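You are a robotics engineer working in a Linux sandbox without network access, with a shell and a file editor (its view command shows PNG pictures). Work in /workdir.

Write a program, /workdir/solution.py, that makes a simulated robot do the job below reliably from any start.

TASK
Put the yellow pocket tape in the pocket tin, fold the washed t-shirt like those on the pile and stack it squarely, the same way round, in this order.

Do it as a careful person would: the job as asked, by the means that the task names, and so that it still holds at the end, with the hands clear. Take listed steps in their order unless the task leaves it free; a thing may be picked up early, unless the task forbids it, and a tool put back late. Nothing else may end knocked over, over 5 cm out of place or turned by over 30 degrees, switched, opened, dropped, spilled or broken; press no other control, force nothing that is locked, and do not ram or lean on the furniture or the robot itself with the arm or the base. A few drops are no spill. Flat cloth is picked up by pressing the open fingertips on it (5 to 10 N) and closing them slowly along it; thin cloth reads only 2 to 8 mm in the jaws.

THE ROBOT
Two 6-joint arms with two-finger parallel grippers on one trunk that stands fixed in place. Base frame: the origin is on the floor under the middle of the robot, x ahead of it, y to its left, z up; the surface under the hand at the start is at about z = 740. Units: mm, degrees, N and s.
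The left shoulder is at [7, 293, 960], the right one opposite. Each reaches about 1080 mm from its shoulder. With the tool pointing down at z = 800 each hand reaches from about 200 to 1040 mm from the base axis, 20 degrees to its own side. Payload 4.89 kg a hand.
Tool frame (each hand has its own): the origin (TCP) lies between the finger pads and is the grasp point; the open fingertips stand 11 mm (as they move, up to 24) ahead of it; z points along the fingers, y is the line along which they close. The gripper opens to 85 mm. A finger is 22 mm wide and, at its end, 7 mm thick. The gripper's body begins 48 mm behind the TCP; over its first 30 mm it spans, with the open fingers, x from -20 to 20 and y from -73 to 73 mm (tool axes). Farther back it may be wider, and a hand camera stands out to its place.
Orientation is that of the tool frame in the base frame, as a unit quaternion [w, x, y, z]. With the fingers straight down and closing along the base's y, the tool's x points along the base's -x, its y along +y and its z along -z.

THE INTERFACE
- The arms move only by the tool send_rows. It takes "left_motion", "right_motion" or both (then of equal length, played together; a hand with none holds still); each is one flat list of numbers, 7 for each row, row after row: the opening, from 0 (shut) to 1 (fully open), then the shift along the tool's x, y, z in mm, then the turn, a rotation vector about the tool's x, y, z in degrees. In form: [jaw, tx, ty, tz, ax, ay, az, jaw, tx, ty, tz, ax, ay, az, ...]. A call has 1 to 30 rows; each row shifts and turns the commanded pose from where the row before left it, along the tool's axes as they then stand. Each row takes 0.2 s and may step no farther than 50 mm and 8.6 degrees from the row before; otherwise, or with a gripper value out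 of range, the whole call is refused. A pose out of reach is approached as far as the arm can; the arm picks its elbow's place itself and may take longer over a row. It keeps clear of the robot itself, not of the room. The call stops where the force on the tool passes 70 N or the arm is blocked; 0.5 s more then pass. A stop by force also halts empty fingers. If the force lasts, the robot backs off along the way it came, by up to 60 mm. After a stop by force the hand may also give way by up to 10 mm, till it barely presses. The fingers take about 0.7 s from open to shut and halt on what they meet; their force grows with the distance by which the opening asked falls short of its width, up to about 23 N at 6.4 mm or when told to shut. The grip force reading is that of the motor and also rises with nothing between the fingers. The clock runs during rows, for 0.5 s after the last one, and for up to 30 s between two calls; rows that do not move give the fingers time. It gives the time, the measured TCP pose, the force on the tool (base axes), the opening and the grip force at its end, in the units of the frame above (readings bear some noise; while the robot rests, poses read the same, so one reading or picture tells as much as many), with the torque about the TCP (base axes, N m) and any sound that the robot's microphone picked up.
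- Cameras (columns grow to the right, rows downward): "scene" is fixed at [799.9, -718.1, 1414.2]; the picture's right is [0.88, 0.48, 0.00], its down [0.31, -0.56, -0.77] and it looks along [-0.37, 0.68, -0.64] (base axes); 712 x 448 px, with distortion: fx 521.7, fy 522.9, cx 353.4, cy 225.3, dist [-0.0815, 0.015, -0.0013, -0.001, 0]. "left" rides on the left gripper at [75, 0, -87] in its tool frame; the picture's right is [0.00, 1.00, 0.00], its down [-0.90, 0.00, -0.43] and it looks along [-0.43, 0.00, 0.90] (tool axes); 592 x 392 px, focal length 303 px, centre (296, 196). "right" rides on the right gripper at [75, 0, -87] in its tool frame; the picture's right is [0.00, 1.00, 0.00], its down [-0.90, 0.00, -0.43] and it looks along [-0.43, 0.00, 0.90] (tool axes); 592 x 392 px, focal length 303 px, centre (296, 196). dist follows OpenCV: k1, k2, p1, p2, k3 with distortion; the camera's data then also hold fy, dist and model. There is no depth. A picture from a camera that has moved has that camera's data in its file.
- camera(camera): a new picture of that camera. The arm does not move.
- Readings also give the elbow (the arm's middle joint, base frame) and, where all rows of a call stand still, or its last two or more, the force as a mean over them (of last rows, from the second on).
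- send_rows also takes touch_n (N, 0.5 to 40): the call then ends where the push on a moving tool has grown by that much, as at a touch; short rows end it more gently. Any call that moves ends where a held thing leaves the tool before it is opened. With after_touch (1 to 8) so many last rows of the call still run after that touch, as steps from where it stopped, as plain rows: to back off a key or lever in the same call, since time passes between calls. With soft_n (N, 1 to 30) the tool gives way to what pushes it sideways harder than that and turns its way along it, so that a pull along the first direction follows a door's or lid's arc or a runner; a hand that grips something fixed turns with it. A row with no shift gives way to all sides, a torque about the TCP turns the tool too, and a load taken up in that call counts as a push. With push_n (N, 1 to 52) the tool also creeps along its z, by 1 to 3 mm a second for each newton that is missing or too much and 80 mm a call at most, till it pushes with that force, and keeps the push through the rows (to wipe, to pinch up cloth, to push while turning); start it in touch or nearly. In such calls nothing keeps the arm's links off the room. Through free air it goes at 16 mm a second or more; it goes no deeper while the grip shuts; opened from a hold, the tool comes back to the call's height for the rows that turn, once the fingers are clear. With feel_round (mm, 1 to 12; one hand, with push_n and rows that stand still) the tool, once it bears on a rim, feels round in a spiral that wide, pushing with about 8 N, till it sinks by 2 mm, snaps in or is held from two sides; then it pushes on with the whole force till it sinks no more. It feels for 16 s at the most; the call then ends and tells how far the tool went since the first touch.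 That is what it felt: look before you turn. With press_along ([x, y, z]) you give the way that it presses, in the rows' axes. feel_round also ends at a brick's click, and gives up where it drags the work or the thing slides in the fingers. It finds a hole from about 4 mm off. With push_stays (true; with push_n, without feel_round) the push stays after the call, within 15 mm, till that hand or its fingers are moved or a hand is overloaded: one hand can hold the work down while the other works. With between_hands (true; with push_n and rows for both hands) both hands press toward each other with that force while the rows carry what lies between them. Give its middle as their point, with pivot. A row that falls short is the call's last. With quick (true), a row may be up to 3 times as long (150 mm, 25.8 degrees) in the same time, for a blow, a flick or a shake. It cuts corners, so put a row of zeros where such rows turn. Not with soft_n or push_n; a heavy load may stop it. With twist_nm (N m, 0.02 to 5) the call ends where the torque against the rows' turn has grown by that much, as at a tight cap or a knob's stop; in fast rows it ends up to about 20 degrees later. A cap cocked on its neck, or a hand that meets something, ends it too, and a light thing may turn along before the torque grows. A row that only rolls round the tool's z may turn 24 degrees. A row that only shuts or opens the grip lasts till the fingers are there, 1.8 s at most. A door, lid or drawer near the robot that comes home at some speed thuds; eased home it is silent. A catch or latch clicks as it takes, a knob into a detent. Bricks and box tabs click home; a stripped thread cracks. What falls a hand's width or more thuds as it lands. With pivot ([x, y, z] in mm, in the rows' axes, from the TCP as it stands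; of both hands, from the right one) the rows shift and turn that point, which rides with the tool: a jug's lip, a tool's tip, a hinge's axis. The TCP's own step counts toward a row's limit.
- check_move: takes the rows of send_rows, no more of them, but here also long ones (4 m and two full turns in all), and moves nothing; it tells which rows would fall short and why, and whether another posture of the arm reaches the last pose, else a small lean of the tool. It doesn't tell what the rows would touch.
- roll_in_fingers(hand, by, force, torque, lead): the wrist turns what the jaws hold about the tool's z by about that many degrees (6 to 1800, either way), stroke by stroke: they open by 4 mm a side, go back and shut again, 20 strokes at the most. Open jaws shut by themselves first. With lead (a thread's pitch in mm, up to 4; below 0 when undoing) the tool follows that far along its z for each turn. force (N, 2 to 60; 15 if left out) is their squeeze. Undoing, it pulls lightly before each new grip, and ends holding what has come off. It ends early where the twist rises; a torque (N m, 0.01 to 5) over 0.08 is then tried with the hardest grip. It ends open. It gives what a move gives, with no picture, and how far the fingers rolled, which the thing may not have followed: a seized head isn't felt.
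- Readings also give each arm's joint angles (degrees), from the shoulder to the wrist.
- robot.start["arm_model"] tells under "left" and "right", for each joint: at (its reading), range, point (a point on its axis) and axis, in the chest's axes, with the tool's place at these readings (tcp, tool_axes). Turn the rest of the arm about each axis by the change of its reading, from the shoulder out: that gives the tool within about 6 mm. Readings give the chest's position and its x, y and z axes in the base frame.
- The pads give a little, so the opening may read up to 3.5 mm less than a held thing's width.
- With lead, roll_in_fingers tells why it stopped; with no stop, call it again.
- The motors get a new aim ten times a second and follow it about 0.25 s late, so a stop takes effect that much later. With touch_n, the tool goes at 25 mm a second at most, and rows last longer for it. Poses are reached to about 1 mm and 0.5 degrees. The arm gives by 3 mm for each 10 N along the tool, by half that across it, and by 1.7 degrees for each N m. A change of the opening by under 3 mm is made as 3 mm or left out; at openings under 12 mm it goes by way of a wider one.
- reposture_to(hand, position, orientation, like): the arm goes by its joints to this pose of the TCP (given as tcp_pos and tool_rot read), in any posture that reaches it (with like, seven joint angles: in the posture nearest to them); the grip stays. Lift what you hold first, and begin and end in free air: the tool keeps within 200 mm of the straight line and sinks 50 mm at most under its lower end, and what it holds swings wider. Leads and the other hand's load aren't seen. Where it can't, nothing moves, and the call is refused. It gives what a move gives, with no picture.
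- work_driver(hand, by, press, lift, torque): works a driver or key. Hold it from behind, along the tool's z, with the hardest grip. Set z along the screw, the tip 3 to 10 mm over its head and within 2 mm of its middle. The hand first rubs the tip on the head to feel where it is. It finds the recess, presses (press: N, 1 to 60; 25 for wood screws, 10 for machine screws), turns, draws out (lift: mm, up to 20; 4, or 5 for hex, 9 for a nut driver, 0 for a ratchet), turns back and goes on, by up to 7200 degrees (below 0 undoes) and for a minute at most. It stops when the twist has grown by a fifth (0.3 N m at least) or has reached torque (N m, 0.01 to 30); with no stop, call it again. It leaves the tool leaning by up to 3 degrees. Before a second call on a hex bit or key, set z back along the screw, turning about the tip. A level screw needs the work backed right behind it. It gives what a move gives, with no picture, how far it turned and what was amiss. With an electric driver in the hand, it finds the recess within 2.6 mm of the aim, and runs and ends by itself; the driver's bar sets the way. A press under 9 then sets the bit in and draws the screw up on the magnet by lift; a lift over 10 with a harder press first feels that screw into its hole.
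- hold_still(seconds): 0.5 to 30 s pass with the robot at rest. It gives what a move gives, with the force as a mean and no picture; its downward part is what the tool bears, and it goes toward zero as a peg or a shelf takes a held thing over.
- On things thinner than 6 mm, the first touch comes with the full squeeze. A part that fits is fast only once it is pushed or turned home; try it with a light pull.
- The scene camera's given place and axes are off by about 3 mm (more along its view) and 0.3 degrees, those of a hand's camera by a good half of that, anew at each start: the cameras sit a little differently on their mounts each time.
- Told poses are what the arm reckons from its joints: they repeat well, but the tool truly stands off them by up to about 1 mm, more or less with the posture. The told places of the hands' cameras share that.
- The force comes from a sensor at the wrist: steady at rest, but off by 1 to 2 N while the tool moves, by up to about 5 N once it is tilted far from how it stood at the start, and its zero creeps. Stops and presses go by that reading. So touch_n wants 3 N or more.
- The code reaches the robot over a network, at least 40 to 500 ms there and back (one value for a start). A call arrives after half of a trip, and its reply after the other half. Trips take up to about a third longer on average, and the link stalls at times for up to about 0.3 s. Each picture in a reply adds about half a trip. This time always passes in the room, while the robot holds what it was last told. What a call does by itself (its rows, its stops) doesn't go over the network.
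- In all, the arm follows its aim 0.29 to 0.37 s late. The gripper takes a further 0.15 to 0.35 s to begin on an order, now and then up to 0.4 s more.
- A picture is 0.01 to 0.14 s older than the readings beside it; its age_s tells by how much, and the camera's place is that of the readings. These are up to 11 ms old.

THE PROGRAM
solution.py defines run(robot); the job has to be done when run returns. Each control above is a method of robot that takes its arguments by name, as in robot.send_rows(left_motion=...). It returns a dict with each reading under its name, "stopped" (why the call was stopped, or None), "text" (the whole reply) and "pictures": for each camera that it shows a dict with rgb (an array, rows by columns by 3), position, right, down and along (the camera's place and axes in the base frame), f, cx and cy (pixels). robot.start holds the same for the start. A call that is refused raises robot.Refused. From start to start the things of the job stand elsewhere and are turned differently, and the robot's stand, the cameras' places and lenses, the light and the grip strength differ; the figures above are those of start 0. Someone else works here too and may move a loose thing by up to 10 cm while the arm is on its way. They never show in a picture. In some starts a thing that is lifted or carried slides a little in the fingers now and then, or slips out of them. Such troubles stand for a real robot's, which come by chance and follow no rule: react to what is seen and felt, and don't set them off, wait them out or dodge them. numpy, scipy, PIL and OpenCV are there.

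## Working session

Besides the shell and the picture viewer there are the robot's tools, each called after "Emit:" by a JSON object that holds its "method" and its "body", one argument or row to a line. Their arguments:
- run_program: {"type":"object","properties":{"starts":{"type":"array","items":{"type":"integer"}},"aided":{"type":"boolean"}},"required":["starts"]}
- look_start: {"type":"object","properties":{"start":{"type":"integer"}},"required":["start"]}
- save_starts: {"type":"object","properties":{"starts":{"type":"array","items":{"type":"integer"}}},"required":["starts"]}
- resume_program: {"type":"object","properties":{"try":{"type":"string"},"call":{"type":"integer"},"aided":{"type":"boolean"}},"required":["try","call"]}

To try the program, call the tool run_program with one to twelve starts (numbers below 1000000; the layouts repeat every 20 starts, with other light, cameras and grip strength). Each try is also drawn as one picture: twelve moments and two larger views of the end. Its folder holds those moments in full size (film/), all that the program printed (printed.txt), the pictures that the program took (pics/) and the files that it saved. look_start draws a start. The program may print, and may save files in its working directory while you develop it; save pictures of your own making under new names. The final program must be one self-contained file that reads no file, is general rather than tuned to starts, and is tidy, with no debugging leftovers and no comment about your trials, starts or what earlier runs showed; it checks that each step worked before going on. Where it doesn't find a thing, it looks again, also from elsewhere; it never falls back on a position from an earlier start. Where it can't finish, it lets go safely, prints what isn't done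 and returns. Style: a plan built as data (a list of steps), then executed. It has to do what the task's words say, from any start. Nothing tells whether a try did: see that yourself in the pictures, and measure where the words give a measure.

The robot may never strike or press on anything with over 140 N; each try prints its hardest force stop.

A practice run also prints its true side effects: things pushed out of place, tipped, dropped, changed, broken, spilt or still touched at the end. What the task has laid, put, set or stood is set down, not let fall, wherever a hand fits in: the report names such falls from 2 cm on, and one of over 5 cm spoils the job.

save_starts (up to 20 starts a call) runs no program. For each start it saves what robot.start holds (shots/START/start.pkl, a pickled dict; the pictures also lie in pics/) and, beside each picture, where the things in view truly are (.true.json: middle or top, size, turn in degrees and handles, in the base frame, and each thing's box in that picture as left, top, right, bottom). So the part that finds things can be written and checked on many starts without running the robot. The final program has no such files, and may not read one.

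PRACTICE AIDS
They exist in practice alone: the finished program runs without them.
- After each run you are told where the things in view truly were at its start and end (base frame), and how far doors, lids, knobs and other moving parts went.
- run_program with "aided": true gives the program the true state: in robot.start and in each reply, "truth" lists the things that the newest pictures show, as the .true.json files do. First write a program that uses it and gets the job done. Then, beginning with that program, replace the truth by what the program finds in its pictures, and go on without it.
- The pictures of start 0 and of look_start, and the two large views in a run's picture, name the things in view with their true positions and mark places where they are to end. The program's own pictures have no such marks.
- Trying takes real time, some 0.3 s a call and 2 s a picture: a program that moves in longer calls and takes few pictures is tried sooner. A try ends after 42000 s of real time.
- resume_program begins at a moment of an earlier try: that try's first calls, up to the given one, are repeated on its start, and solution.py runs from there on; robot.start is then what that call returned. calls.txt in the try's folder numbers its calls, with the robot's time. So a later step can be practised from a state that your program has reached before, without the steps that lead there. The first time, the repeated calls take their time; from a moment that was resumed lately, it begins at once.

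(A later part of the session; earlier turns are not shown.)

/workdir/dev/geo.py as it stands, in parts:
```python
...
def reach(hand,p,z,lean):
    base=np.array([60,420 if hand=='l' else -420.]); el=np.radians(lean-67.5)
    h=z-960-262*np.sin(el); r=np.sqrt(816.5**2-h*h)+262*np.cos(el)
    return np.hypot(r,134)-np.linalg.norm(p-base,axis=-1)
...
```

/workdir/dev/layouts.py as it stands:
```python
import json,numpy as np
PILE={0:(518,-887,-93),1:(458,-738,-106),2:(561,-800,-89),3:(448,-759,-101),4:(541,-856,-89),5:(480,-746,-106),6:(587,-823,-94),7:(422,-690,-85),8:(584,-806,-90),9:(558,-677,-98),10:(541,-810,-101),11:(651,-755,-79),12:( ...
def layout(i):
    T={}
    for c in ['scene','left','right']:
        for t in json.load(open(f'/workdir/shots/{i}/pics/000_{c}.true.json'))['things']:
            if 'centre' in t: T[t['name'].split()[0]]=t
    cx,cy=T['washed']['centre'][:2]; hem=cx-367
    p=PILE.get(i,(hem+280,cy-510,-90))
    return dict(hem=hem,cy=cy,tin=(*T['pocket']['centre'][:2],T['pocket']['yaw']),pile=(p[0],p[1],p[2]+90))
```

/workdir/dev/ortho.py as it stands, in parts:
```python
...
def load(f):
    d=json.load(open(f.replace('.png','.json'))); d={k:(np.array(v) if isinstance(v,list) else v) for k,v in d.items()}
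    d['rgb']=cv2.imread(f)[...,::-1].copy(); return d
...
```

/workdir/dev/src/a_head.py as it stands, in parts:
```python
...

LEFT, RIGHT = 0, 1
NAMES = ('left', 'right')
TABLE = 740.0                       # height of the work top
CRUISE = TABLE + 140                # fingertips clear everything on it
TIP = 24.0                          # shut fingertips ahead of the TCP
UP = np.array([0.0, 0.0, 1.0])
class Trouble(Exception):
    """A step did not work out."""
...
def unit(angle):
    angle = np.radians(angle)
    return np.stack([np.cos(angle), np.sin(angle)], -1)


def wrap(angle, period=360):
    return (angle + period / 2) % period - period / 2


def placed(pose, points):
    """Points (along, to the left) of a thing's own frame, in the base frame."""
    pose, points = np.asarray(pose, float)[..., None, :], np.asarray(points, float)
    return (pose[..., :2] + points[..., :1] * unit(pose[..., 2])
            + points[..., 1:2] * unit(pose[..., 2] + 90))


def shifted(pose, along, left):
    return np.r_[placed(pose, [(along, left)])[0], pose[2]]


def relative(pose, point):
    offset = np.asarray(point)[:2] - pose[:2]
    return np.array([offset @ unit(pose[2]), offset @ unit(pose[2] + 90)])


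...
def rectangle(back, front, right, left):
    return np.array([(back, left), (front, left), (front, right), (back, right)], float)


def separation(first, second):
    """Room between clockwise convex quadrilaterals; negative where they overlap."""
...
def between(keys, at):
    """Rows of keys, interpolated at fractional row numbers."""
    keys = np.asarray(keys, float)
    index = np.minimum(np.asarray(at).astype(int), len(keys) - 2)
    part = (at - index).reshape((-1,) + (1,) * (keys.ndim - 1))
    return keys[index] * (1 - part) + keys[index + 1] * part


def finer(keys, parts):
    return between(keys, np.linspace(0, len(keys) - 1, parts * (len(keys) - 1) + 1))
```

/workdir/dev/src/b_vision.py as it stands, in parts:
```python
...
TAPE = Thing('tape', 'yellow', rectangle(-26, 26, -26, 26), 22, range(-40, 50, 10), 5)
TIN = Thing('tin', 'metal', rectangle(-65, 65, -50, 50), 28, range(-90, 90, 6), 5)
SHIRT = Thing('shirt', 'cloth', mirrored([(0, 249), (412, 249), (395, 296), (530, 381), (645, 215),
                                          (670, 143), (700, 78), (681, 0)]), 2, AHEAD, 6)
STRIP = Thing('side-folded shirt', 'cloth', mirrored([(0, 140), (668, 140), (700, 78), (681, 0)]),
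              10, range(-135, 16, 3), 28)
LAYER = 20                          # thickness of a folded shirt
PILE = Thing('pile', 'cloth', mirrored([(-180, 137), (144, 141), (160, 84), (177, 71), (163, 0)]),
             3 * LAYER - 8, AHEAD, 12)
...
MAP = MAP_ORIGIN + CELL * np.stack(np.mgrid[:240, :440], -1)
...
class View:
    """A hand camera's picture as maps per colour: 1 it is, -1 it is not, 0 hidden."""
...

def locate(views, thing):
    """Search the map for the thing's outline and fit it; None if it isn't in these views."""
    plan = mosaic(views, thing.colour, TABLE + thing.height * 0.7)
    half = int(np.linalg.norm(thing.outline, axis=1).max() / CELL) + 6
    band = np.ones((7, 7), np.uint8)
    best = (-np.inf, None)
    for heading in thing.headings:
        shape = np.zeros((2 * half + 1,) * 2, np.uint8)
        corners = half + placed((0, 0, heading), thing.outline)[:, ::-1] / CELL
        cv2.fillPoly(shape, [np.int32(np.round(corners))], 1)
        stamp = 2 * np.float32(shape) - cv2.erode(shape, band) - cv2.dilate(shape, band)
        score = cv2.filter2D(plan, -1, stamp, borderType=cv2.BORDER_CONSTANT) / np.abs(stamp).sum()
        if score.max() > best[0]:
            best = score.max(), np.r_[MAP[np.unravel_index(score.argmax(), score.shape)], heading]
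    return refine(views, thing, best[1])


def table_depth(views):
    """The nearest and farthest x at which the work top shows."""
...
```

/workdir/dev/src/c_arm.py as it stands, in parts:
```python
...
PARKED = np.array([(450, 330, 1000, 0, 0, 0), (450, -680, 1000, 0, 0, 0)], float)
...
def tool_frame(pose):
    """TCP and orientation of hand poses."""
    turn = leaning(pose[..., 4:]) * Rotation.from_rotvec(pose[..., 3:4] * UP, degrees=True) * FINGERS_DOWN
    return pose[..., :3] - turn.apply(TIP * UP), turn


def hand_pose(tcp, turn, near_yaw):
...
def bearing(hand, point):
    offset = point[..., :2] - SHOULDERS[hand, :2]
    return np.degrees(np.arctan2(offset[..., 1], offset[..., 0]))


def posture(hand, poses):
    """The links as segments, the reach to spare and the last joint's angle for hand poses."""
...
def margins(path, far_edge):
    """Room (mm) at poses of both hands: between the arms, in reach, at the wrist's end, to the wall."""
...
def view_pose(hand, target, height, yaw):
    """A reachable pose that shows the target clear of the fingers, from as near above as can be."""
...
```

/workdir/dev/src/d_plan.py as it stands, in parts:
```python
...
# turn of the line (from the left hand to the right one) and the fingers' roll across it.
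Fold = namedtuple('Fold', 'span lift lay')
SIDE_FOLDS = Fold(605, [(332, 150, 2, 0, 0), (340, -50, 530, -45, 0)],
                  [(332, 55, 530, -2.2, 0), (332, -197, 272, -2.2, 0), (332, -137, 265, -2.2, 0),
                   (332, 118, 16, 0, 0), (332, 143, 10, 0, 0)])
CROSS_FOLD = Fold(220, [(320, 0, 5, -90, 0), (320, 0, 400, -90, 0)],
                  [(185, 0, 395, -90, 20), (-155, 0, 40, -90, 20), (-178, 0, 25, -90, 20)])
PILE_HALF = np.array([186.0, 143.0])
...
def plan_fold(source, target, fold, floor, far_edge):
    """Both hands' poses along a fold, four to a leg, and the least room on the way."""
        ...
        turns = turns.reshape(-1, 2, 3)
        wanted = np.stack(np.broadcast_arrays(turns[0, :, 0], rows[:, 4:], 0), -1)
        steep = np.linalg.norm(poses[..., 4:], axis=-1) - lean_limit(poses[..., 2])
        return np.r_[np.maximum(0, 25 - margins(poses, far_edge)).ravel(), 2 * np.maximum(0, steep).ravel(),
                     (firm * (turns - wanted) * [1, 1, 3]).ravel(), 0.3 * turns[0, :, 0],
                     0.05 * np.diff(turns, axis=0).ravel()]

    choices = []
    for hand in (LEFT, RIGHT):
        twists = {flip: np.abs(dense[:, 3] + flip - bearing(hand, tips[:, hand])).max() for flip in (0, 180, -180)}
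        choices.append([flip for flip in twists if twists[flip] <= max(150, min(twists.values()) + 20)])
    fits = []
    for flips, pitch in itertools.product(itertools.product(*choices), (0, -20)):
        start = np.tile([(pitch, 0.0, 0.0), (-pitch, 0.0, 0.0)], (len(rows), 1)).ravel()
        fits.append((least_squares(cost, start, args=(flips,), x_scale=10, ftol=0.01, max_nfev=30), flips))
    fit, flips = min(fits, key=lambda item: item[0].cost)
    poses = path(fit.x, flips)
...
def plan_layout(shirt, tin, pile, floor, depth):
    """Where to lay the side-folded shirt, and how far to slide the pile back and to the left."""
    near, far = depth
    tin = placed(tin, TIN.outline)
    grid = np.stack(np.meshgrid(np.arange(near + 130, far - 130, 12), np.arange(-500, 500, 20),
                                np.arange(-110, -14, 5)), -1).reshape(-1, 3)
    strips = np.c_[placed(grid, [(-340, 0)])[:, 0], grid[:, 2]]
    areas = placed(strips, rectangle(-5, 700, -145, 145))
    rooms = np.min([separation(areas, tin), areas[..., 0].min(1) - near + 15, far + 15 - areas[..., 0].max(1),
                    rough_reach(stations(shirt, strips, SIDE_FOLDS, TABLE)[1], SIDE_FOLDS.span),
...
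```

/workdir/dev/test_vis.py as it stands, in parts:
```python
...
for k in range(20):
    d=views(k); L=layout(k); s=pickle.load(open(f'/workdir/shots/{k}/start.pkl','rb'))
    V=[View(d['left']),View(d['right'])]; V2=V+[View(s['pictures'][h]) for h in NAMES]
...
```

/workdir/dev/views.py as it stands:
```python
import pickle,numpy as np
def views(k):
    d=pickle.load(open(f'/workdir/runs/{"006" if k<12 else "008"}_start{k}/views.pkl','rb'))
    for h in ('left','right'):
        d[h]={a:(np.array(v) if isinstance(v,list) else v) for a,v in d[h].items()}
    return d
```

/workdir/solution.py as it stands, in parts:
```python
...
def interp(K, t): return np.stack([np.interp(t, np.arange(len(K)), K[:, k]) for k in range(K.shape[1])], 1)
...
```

```bash
cd /workdir/dev/src; cat > e_hands.py <<'E'
# ---------------------------------------------------------------- moving

def paced(keys, step, ramp):
    """Poses along the keys, a row apart, that start and end gently."""
    dense = finer(keys, 12)
    lengths = []
    for hand in BOTH:
        tcp, turn = tool_frame(dense[:, hand])
        lengths += [np.linalg.norm(np.diff(tcp, axis=0), axis=1) / step,
                    np.degrees((turn[:-1].inv() * turn[1:]).magnitude()) / 7.5]
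    covered = np.r_[0, np.cumsum(np.max(lengths, 0) + 1e-6)]
    for count in itertools.count(1):
        speed = np.minimum(1, np.minimum(np.arange(1, count + 1), np.arange(count, 0, -1)) / ramp)
        if speed.sum() >= covered[-1]:
            at = np.interp(speed.cumsum() / speed.sum() * covered[-1], covered, np.arange(len(dense)))
            return between(dense, at)


def raised(poses):
    """Both hands' poses at cruising height or above, drawn in where that is out of reach."""
    poses = poses.copy()
    for hand, pose in enumerate(poses):
        if pose[2] < CRUISE:
            pose[2] = CRUISE
            pose[:2] -= max(0, 8 - posture(hand, pose[None])[1][0]) * unit(bearing(hand, pose))
    return poses


class Hands:
    """Moves the arms through hand poses, and reads and looks with them."""

    def __init__(self, robot):
        self.robot = robot
        self.far_edge = 1000.0
        self.poses = np.zeros((2, 6))
        self.note(robot.start)
        self.jaws = [min(1.0, self.width(hand) / STROKE) for hand in BOTH]

    def note(self, readings):
        self.readings = readings
        self.poses = np.array([hand_pose(*self.frame(hand), self.poses[hand, 3]) for hand in BOTH])

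    def frame(self, hand):
        rotation = Rotation.from_quat(np.roll(self.readings[NAMES[hand] + '_tool_rot'], -1))
        return np.array(self.readings[NAMES[hand] + '_tcp_pos'], float), rotation

    def width(self, hand):
        return self.readings[NAMES[hand] + '_grip_width']

    def send(self, motions, **options):
        self.note(self.robot.send_rows(**{NAMES[hand] + '_motion': np.round(rows, 3).ravel().tolist()
                                          for hand, rows in motions.items()}, **options))
        return self.readings['stopped']

    def grip(self, hands, openings, **options):
        """Take the jaws through these openings where they stand."""
        stopped = self.send({hand: [(opening, 0, 0, 0, 0, 0, 0) for opening in openings] for hand in hands},
                            **options)
        for hand in hands:
            self.jaws[hand] = openings[-1]
        if stopped:
            raise Trouble(stopped)

    def follow(self, keys, step=45, ramp=2, hands=BOTH, **options):
        """Move through poses of both hands; tells whether a touch that was asked for ended it."""
        path = paced(np.array([self.poses, *keys]), step, ramp)
        for part in np.array_split(path, -(-len(path) // 30)):
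            motions = {}
            for hand in hands:
                tcp, turn = tool_frame(np.vstack([self.poses[hand], part[:, hand]]))
                back = turn[:-1].inv()
                motions[hand] = np.c_[np.full(len(part), self.jaws[hand]), back.apply(np.diff(tcp, axis=0)),
                                      (back * turn[1:]).as_rotvec(degrees=True)]
            stopped = self.send(motions, **options)
            if stopped and 'touch_n' in options and 'as was asked' in stopped:
                return True
            if stopped:
                raise Trouble(stopped)
            if np.abs(self.poses - part[-1]).max() > 15:
                raise Trouble('an arm fell short of its aim')
        return False

    def move(self, hand, *poses, **options):
        """Move one hand straight through poses."""
        keys = np.tile(self.poses, (len(poses), 1, 1))
        keys[:, hand] = poses
        return self.follow(keys, hands=[hand], **options)

    def travel(self, goals):
        """Bring hands to poses, over the things and round each other."""
        end = np.array([goals.get(hand, self.poses[hand]) for hand in BOTH])
        if margins(end[None], self.far_edge)[0, 0] < 50:
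            end = np.array([goals.get(hand, PARKED[hand]) for hand in BOTH])
        up, over = raised(self.poses), raised(end)
        detours = [[], [(over[LEFT], up[RIGHT])], [(up[LEFT], over[RIGHT])],
                   [(PARKED[LEFT], up[RIGHT]), (PARKED[LEFT], over[RIGHT])],
                   [(up[LEFT], PARKED[RIGHT]), (over[LEFT], PARKED[RIGHT])],
                   [(PARKED[LEFT], up[RIGHT]), PARKED, (PARKED[LEFT], over[RIGHT])],
                   [(up[LEFT], PARKED[RIGHT]), PARKED, (over[LEFT], PARKED[RIGHT])]]
        route = max((np.array([up, *detour, over]) for detour in detours),
                    key=lambda route: min(25, margins(finer(route, 12), self.far_edge).min()) - len(route))
        self.follow([*route, end])

    def picture(self, hand):
        return View(self.robot.camera(camera=NAMES[hand])['pictures'][NAMES[hand]])

    def look(self, targets, height, yaw=0):
        """Views of one point for each hand that is given one."""
        self.travel({hand: view_pose(hand, np.asarray(target, float), height, yaw)
                     for hand, target in targets.items()})
        return [self.picture(hand) for hand in targets]

    def withdraw(self):
        """Draw low hands back along their fingers, then up."""
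        back = self.poses.copy()
        for hand in BOTH:
            if back[hand, 2] < CRUISE:
                back[hand, :3] -= self.frame(hand)[1].apply(35 * UP)
        self.follow([back, raised(back)], step=35)


E
cat > f_job.py <<'E'
# ---------------------------------------------------------------- the job

SURVEY = [{LEFT: (480, 170), RIGHT: (480, -720)}, {LEFT: (760, -20), RIGHT: (760, -520)},
          {LEFT: (640, 380), RIGHT: (600, -950)}, {LEFT: (420, -100), RIGHT: (380, -900)}]
TAPE_WIDTH = 52
PINCH_OPENING = 0.5
PUSH_LEAN = 10


class Job:
    """What is known of the things, and the steps that change them."""

    def __init__(self, robot):
        self.hands = Hands(robot)
        self.floor = TABLE + 3 * LAYER
        self.home = None

    def survey(self):
        """Find everything, from more places as long as something is missing."""
        views = []
        for number, targets in enumerate(SURVEY):
            views += self.hands.look(targets, 520)
            if number == 0:
                continue
            found = [locate(views, thing) for thing in (TAPE, TIN, SHIRT, PILE)]
            self.depth = table_depth(views)
            if self.depth and all(pose is not None for pose in found):
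                self.tape, self.tin, self.shirt, self.pile = found
                self.hands.far_edge = self.depth[1]
                return
        raise Trouble('the tape, the tin, the shirt and the pile are not all to be seen')

    def find(self, thing, near, hand, height):
        """Look at a thing afresh where it was, and from elsewhere if it doesn't show there."""
        middle = placed(near, [thing.outline.mean(0)])[0]
        views = []
        for aside, higher, yaw in [(0, 0, 0), (0, 150, 0), (-150, 150, -30), (150, 150, 30)]:
            views += self.hands.look({hand: middle + (0, aside)}, min(560, height + higher), yaw)
            pose = locate(views, thing, middle)
            if pose is not None:
                return pose
        raise Trouble(f'the {thing.name} is not to be seen')

    # ------------------------------------------------------------ the tape

    def tape_in_tin(self):
        self.tin = self.find(TIN, self.tin, LEFT, 380)
        self.tape = self.find(TAPE, self.tape, LEFT, 280)
        return (np.abs(relative(self.tin, self.tape)) < TIN.outline.max(0) - 20).all()

    def put_tape(self):
        hands = self.hands
        for _ in range(5):
            if self.tape_in_tin():
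                return
            try:
                self.carry_tape()
            except Trouble as trouble:
                print('The tape needs another try:', trouble)
            hands.grip([LEFT], [0.78])
            hands.withdraw()
        if not self.tape_in_tin():
            raise Trouble('the tape is not in the tin')

    def carry_tape(self):
        hands = self.hands
        tin = placed(self.tin, TIN.outline)
        yaws = wrap(self.tape[2], 90) + np.array([0, -90, 90])
        yaw = max(yaws, key=lambda yaw: min(15, separation(
            placed((*self.tape[:2], yaw), rectangle(-12, 12, -55, 55)), tin)))
        grasp = np.r_[self.tape[:2], TABLE + 3, yaw, 0, 0]
        target = np.r_[self.tin[:2], TABLE + 3, yaw + wrap(self.tin[2] + 90 - yaw, 180), 0, 0]
        hands.jaws[LEFT] = 0.95
        hands.travel({LEFT: above(grasp, 40)})
        if hands.move(LEFT, grasp, step=5, ramp=1, touch_n=5):
            raise Trouble('a finger met something on the way down')
        hands.grip([LEFT], [0.5])
        if abs(hands.width(LEFT) - TAPE_WIDTH) > 6:
            raise Trouble('the jaws did not close on it')
        hands.move(LEFT, above(grasp, 45), above(target, 45), step=30)
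        hands.move(LEFT, above(target, -6), step=4, ramp=1, touch_n=4)
        if hands.poses[LEFT, 2] > target[2] + 17:
            hands.move(LEFT, above(target, 45), above(grasp, 45), step=30)
            hands.move(LEFT, above(grasp, -6), step=4, ramp=1, touch_n=4)
            raise Trouble('it met the rim of the tin')

    # ------------------------------------------------------------ the shirt

    def pinch(self, poses):
        """Press the open fingertips of both hands on the cloth and shut them along it."""
        hands = self.hands
        for attempt in range(3):
            start = poses.copy()
            start[:, 2] += 3 + 11 * np.sin(np.radians(np.linalg.norm(poses[:, 4:], axis=1)))
            opening = PINCH_OPENING + 0.125 * attempt
            hands.jaws = [opening, opening]
            hands.travel(dict(enumerate(above(start, 25))))
            hands.follow([start], step=10, ramp=1)
            hands.grip(BOTH, [opening] * 3 + [*np.arange(opening, -0.1, -0.125), 0], push_n=7 + attempt)
            if min(map(hands.width, BOTH)) > 1.5:
                return
            self.release()
        raise Trouble('the cloth could not be pinched')

    def release(self):
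        self.hands.grip(BOTH, [0.4])
        self.hands.withdraw()

    def fold(self, path, fold):
        self.pinch(path[0])
        first = 0
        for last, step, rest in fold.moves:
            self.hands.follow(path[4 * first + 1:4 * last + 1], step=step, ramp=5)
            if min(map(self.hands.width, BOTH)) < 1:
                raise Trouble('the cloth slipped out of a hand')
            if rest:
                self.hands.note(self.hands.robot.hold_still(seconds=rest))
            first = last
        self.release()

    def fold_sides(self):
        path, self.strip, self.back, self.left = plan_layout(self.shirt, self.tin, self.pile, self.floor, self.depth)
        self.fold(path, SIDE_FOLDS)

    def check_strip(self):
        self.strip = self.find(STRIP, self.strip, RIGHT, 520)

    def fold_onto_pile(self):
        path, room = plan_fold(self.strip, self.pile, CROSS_FOLD, self.floor, self.depth[1])
        if room < -5:
            raise Trouble('the hands cannot both reach the pile')
        self.fold(path, CROSS_FOLD)

    # ------------------------------------------------------------ the pile

    def see_pile(self):
        self.pile = self.find(PILE, self.pile, RIGHT, 480)

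    def push_pile(self, axis, distance):
        """Slide the pile along one of its own axes, with two fingertips low on its side."""
        hands = self.hands
        way = np.sign(distance) * unit(self.pile[2] + 90 * axis)
        contact = self.pile[:2] - (PILE_HALF[axis] + 11) * way

        def pose(travelled):
            return np.r_[contact + travelled * way, TABLE - 6, self.pile[2] - 90 * axis, PUSH_LEAN * way]
        hands.jaws[RIGHT] = 1.0
        hands.travel({RIGHT: above(pose(-30), 80)})
        if hands.move(RIGHT, pose(-30), step=5, ramp=1, touch_n=4):
            raise Trouble('a finger met something beside the pile')
        hands.move(RIGHT, pose(0), step=8, ramp=1)
        hands.move(RIGHT, pose(abs(distance)), step=22, ramp=4)
        hands.move(RIGHT, pose(abs(distance) - 25), above(pose(abs(distance) - 25), 100), step=30)
        self.pile = self.pile + np.r_[abs(distance) * way, 0]
        self.see_pile()

    def slide_pile(self, goal, axes):
        for axis in axes:
            distance = relative(self.pile, goal)[axis]
            if abs(distance) > 15:
                self.push_pile(axis, distance)

    def fetch_pile(self):
        self.see_pile()
        self.home = self.pile
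        self.slide_pile(shifted(self.home, -self.back, self.left), (0, 1))

    def return_pile(self):
        self.slide_pile(self.home, (1, 0))
        if np.linalg.norm(relative(self.pile, self.home)) > 35:
            raise Trouble('the pile is not back in its place')

    def finish(self):
        self.hands.travel(dict(enumerate(PARKED)))


PLAN = [('find the things', Job.survey),
        ('put the tape in the tin', Job.put_tape),
        ('fold the sides of the shirt under', Job.fold_sides),
        ('check the side folds', Job.check_strip),
        ('slide the pile within reach of both hands', Job.fetch_pile),
        ('fold the shirt across onto the pile', Job.fold_onto_pile),
        ('look at the stack', Job.see_pile),
        ('slide the pile back to its place', Job.return_pile),
        ('take the hands clear', Job.finish)]


def run(robot):
    job = Job(robot)
    for number, (_, step) in enumerate(PLAN):
        try:
            step(job)
        except (Trouble, robot.Refused) as trouble:
            print('Stopped:', trouble)
            print('Not done:', '; '.join(name for name, _ in PLAN[number:]))
            return
    print('Done.')
E
python3 - <<'E'
import re
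p='/workdir/dev/src/a_head.py'; s=open(p).read()
s=s.replace("LEFT, RIGHT = 0, 1\n","BOTH = LEFT, RIGHT = 0, 1\n").replace("TIP = 24.0 ","STROKE = 85.0                       # of the jaws\nTIP = 24.0 ")
s=s.replace('''def relative(pose''','''def above(poses, height):
    return poses + height * np.eye(6)[2]


def relative(pose''')
open(p,'w').write(s)
p='/workdir/dev/src/b_vision.py'; s=open(p).read()
s=s.replace('def locate(views, thing):','def locate(views, thing, near=None):')
s=s.replace('''/ np.abs(stamp).sum()
''','''/ np.abs(stamp).sum()
        if near is not None:
            score -= np.linalg.norm(MAP + placed((0, 0, heading), [thing.outline.mean(0)]) - near, axis=-1) > 200
''')
open(p,'w').write(s)
p='/workdir/dev/src/d_plan.py'; s=open(p).read()
s=s.replace("'span lift lay'","'span lift lay moves'")
s=s.replace("(332, 143, 10, 0, 0)])","(332, 143, 10, 0, 0)],\n                  [(1, 40, 0), (2, 35, 1.5), (4, 25, 0), (6, 25, 0)])")
s=s.replace("(-178, 0, 25, -90, 20)])","(-178, 0, 25, -90, 20)],\n                  [(1, 35, 0), (2, 35, 1.5), (4, 25, 0)])")
s=s.replace("for hand in (LEFT, RIGHT)","for hand in BOTH")
open(p,'w').write(s)
p='/workdir/dev/src/c_arm.py'; s=open(p).read()
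s=s.replace("for hand in (LEFT, RIGHT)","for hand in BOTH")
open(p,'w').write(s)
E
cat > /workdir/dev/build.sh <<'E'
#!/bin/bash
cd /workdir/dev; cat src/[a-z]_*.py "$@" > /workdir/solution.py
E
chmod +x /workdir/dev/build.sh; /workdir/dev/build.sh; cd /workdir; python3 -c "import solution"; wc solution.py
```

```text
  790  4429 36697 solution.py
```

```bash
cd /workdir/dev; cat > mock.py <<'E'
import sys,pickle,time,json
exec(''.join(open(f).read() for f in sorted(__import__('glob').glob('/workdir/dev/src/[a-z]_*.py'))))
from layouts import layout
from views import views as saved
np.set_printoptions(linewidth=200,suppress=True,precision=0)
class Robot:
    class Refused(Exception): pass
    def __init__(s,k):
        s.start=pickle.load(open(f'/workdir/shots/{k}/start.pkl','rb')); s.r=dict(s.start); s.t=0; s.worst=[]; s.yaw=[0,0]; s.calls=0
    def send_rows(s,**kw):
        s.calls+=1; r=dict(s.r); r['stopped']=None; P=[]; n=max(len(v)//7 for k,v in kw.items() if 'motion' in k)
        assert 1<=n<=30
        for h in BOTH:
            p=np.array(r[NAMES[h]+'_tcp_pos']); R=Rotation.from_quat(np.roll(r[NAMES[h]+'_tool_rot'],-1)); Q=[]
            rows=np.reshape(kw.get(NAMES[h]+'_motion',[-1,0,0,0,0,0,0]*n),(-1,7)); assert len(rows)==n
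            for row in rows:
                assert np.linalg.norm(row[1:4])<=50 and np.linalg.norm(row[4:])<=8.6,row
                p=p+R.apply(row[1:4]); R=R*Rotation.from_rotvec(row[4:],degrees=True); Q.append(hand_pose(p,R,s.yaw[h])); s.yaw[h]=Q[-1][3]
            r[NAMES[h]+'_tcp_pos']=p; r[NAMES[h]+'_tool_rot']=np.roll(R.as_quat(),1); P.append(Q)
            if row[0]>=0: assert row[0]<=1; r[NAMES[h]+'_grip_width']=max(4,85*row[0]) if not (row[0]==.5) else 52
        m=margins(np.array(P).swapaxes(0,1),FAR).min(0); s.t+=n*.2+.8
        if m.min()<12: print('   call',s.calls,sys._getframe(3).f_code.co_name,sys._getframe(4).f_code.co_name,m)
        s.r=r; return r
    def hold_still(s,seconds): s.t+=seconds; return s.r
    def camera(s,camera): return {'pictures':{camera:None}}
View=lambda p:None
for k in map(int,sys.argv[1:]):
    L=layout(k); FAR=L['hem']+752; t=[t for t in saved(k)['truth'] if 'tape' in t['name']][0]
    T={'tape':np.array([*t['centre'][:2],t['yaw']]),'tin':np.array(L['tin']),'shirt':np.array([L['hem'],L['cy'],0.]),'pile':np.array(L['pile'],float)}
    def locate(views,thing,near=None):
        if near is None: return T[thing.name]
        job=sys._getframe(1).f_locals['self']
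        if thing is TAPE and job.hands.jaws[0]==.78: return T['tin']
        return getattr(job,{'side-folded shirt':'strip'}.get(thing.name,thing.name))
    table_depth=lambda v:(L['hem']-38,FAR)
    print('layout',k); r=Robot(k); t0=time.time(); run(r); print('  time %.0f calls %d cpu %.0f'%(r.t,r.calls,time.time()-t0),flush=True)
E
export OMP_NUM_THREADS=1; (python3 mock.py 0 1 2 3 4 5 6 7 8 9 > o0.txt 2>&1 &  python3 mock.py 10 11 12 13 14 15 16 17 18 19 > o1.txt 2>&1; wait); cat o0.txt o1.txt
```

```text
layout 0
   call 14 travel pinch [-28. 225. 359. 522.  47. 469. 120.]
   call 17 fold fold_sides [  7.  25. 360. 623.  25. 461. 120.]
   call 32 travel pinch [ 17.   8. 214.  31.  14. 395. 282.]
Done.
  time 149 calls 47 cpu 36
layout 1
   call 14 travel pinch [ 69. 227. 365. 623.   8. 467. 117.]
   call 31 travel pinch [ 54.  17. 206.  58.   9. 395. 248.]
Done.
  time 151 calls 46 cpu 7
layout 2
   call 14 travel pinch [ 27. 314. 368. 551.   9. 469. 130.]
   call 22 withdraw release [415.  10. 201.  78.  24. 207. 104.]
   call 23 travel look [393.  10. 201.  80.  27. 218. 118.]
   call 24 travel look [410.  10. 201.  80.  39. 403. 301.]
   call 25 travel push_pile [448.  10. 201.  80.  48. 410. 339.]
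   call 26 move push_pile [496.  10. 201.  80. 124. 430. 484.]
   call 27 move push_pile [493.  10. 201.  80. 139. 427. 484.]
   call 28 move push_pile [443.  10. 201.  80. 161. 359. 484.]
   call 29 move push_pile [445.  10. 201.  80. 278. 363. 490.]
   call 30 travel look [413.  10. 201.  80. 104. 366. 316.]
   call 31 travel pinch [ 57.   8. 211.  81.  11. 402. 318.]
   call 38 withdraw release [ 11. 140.  57. 702.  46.  40. 705.]
Done.
  time 147 calls 46 cpu 12
layout 3
   call 14 travel pinch [ 69. 199. 366. 589.   8. 467. 117.]
   call 22 withdraw release [418.  43. 202.  81.   8. 210.  86.]
Done.
  time 147 calls 46 cpu 7
layout 4
   call 14 travel pinch [ -4. 214. 388. 608.  47. 468. 171.]
   call 38 withdraw release [  3. 105. 435. 733.  30.  46. 769.]
   call 39 travel look [ 11. 122. 441. 641.  69.  65. 386.]
Done.
  time 140 calls 46 cpu 10
layout 5
   call 14 travel pinch [ 69. 234. 365. 619.   8. 467. 117.]
   call 22 withdraw release [411.  12. 191.  57.  18. 201.  79.]
   call 23 travel look [367.  12. 191.  57.  20. 211.  91.]
   call 24 travel look [382.  12. 191.  57.  30. 397. 267.]
   call 25 travel push_pile [454.  12. 191.  57. 103. 405. 354.]
   call 26 move push_pile [520.  12. 191.  57. 262. 406. 574.]
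   call 27 move push_pile [516.  12. 191.  57. 279. 400. 566.]
   call 28 move push_pile [424.  12. 191.  57. 227. 265. 434.]
   call 29 move push_pile [425.  12. 191.  57. 232. 269. 437.]
   call 30 travel look [414.  12. 191.  57.  50. 274. 211.]
   call 31 travel pinch [ 50.  15. 202.  58.   9. 391. 217.]
Done.
  time 152 calls 46 cpu 7
layout 6
   call 14 travel pinch [ 27. 238. 368. 624.   9. 469. 130.]
   call 22 withdraw release [415.  10. 201.  78.  24. 207. 104.]
   call 23 travel look [393.  10. 201.  80.  27. 218. 118.]
   call 24 travel look [410.  10. 201.  80.  34. 400. 301.]
   call 25 travel push_pile [450.  10. 201.  80.  39. 408. 332.]
   call 26 move push_pile [497.  10. 201.  80. 103. 417. 475.]
   call 27 move push_pile [494.  10. 201.  80. 118. 413. 473.]
   call 28 move push_pile [424.  10. 201.  80. 138. 309. 438.]
   call 29 move push_pile [426.  10. 201.  80. 295. 313. 439.]
   call 30 travel look [411.  10. 201.  80.  42. 316. 248.]
   call 31 travel pinch [ 57.   8. 212.  81.  11. 402. 254.]
Done.
  time 147 calls 46 cpu 5
layout 7
   call 14 travel pinch [ 69. 204. 365. 641.   9. 467. 119.]
   call 31 travel pinch [ 22.   8.  24.  68. 111. 428. 315.]
Done.
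  time 148 calls 47 cpu 38
layout 8
   call 14 travel pinch [ -3. 195. 398. 606.  24. 468. 154.]
   call 31 travel pinch [ 24.   8. 223. 110.  20. 397. 339.]
Done.
  time 146 calls 46 cpu 8
layout 9
   call 22 withdraw release [380.   9. 188. 133.  12. 174. 205.]
   call 23 travel look [354.   9. 188. 134.  15. 184. 215.]
   call 24 travel look [384.   9. 188. 134.  29. 423. 360.]
   call 25 travel push_pile [436.   9. 188. 134.  70. 396. 373.]
   call 26 move push_pile [490.   9. 188. 134. 243. 396. 568.]
   call 27 move push_pile [485.   9. 188. 134. 260. 391. 564.]
   call 28 move push_pile [425.   9. 188. 134. 264. 299. 514.]
   call 29 move push_pile [427.   9. 188. 134. 265. 303. 516.]
   call 30 travel look [410.   9. 188. 134.  55. 307. 313.]
   call 31 travel pinch [ 38.  11. 199. 135.   8. 383. 318.]
Done.
  time 147 calls 46 cpu 7
layout 10
   call 14 travel pinch [ 27. 307. 368. 580.   9. 469. 130.]
   call 22 withdraw release [406.   8. 192.  96.  22. 199. 124.]
   call 23 travel look [373.   8. 192.  97.  25. 209. 138.]
   call 24 travel look [391.   8. 192.  97.  24. 396. 319.]
   call 25 travel push_pile [454.   8. 192.  97.  31. 404. 341.]
   call 26 move push_pile [510.   8. 192.  97. 161. 409. 546.]
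   call 27 move push_pile [506.   8. 192.  97. 176. 405. 540.]
   call 28 move push_pile [421.   8. 192.  97. 195. 274. 437.]
   call 29 move push_pile [423.   8. 192.  97. 283. 278. 439.]
   call 30 travel look [413.   8. 192.  97.  20. 282. 228.]
   call 31 travel pinch [ 46.  10. 203.  98.  10. 392. 235.]
Done.
  time 154 calls 46 cpu 5
layout 11
   call 14 travel pinch [ 27. 266. 407. 544.  10. 468. 182.]
   call 25 travel push_pile [427.  33. 194. 154.   8. 404. 247.]
   call 26 move push_pile [427.  33. 194. 154.  12. 404. 247.]
   call 37 travel pinch [ 16.   9. 205. 157. 132. 368. 448.]
Done.
  time 171 calls 58 cpu 29
layout 12
   call 14 travel pinch [-16. 263. 367. 610.  45. 468. 140.]
   call 22 withdraw release [406.   8. 206.  85.  21. 204. 114.]
   call 23 travel look [374.   8. 206.  85.  25. 214. 127.]
   call 24 travel look [394.   8. 206.  85.  49. 391. 314.]
   call 25 travel push_pile [456.   8. 206.  85.  84. 399. 399.]
   call 26 move push_pile [509.   8. 206.  85. 162. 451. 557.]
   call 27 move push_pile [507.   8. 206.  85. 179. 449. 557.]
   call 28 move push_pile [440.   8. 206.  85. 159. 363. 559.]
   call 29 move push_pile [443.   8. 206.  85. 164. 367. 581.]
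   call 30 travel look [409.   8. 206.  85. 178. 371. 413.]
   call 31 travel pinch [ 58.   8. 217.  86.   9. 401. 347.]
Done.
  time 147 calls 46 cpu 43
layout 13
   call 31 travel pinch [ 39.  28. 221. 169.   9. 419. 397.]
   call 38 withdraw release [  5. 122.  70. 736.  33.  59. 784.]
Done.
  time 144 calls 46 cpu 51
layout 14
   call 14 travel pinch [  8. 249. 377. 535.  12. 468. 157.]
   call 38 withdraw release [ 15.  11. 447. 699.  30. 454. 789.]
Done.
  time 138 calls 46 cpu 10
layout 15
   call 14 travel pinch [ 65. 224. 391. 568.  11. 458. 154.]
   call 31 travel pinch [ 24.   8.  23.  66.  43. 418. 313.]
   call 38 withdraw release [ 24.   7. 446. 622.  79.  77. 728.]
   call 40 travel look [ 83.   8. 446. 591. 172. 326. 400.]
Done.
  time 150 calls 47 cpu 18
layout 16
   call 31 travel pinch [ 32.   8. 207. 115.   9. 393. 356.]
Done.
  time 146 calls 46 cpu 7
layout 17
   call 14 travel pinch [-16. 156. 389. 608.  34. 468. 151.]
   call 25 travel push_pile [ 452.   91.  227.  237. -110.  391.  202.]
   call 26 move push_pile [ 452.   91.  227.  237. -109.  433.  202.]
   call 27 move push_pile [452.  91. 227. 237. -95. 431. 209.]
   call 28 move push_pile [454.  91. 227. 237. -69. 417. 236.]
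   call 38 travel pinch [ 67.  88. 238. 220.   9. 416. 298.]
Done.
  time 187 calls 60 cpu 21
layout 18
   call 31 travel pinch [ 29.   8. 231. 157.  17. 427. 320.]
Done.
  time 147 calls 46 cpu 12
layout 19
   call 14 travel pinch [ 28. 267. 367. 579.   9. 469. 130.]
   call 31 travel pinch [ 23.   9.  30. 104. 113. 446. 348.]
   call 38 withdraw release [ 20.  11. 475. 642. 156.  37. 665.]
   call 39 travel look [ 13.  11. 475. 642. 176.  55. 406.]
Done.
  time 142 calls 46 cpu 37
```

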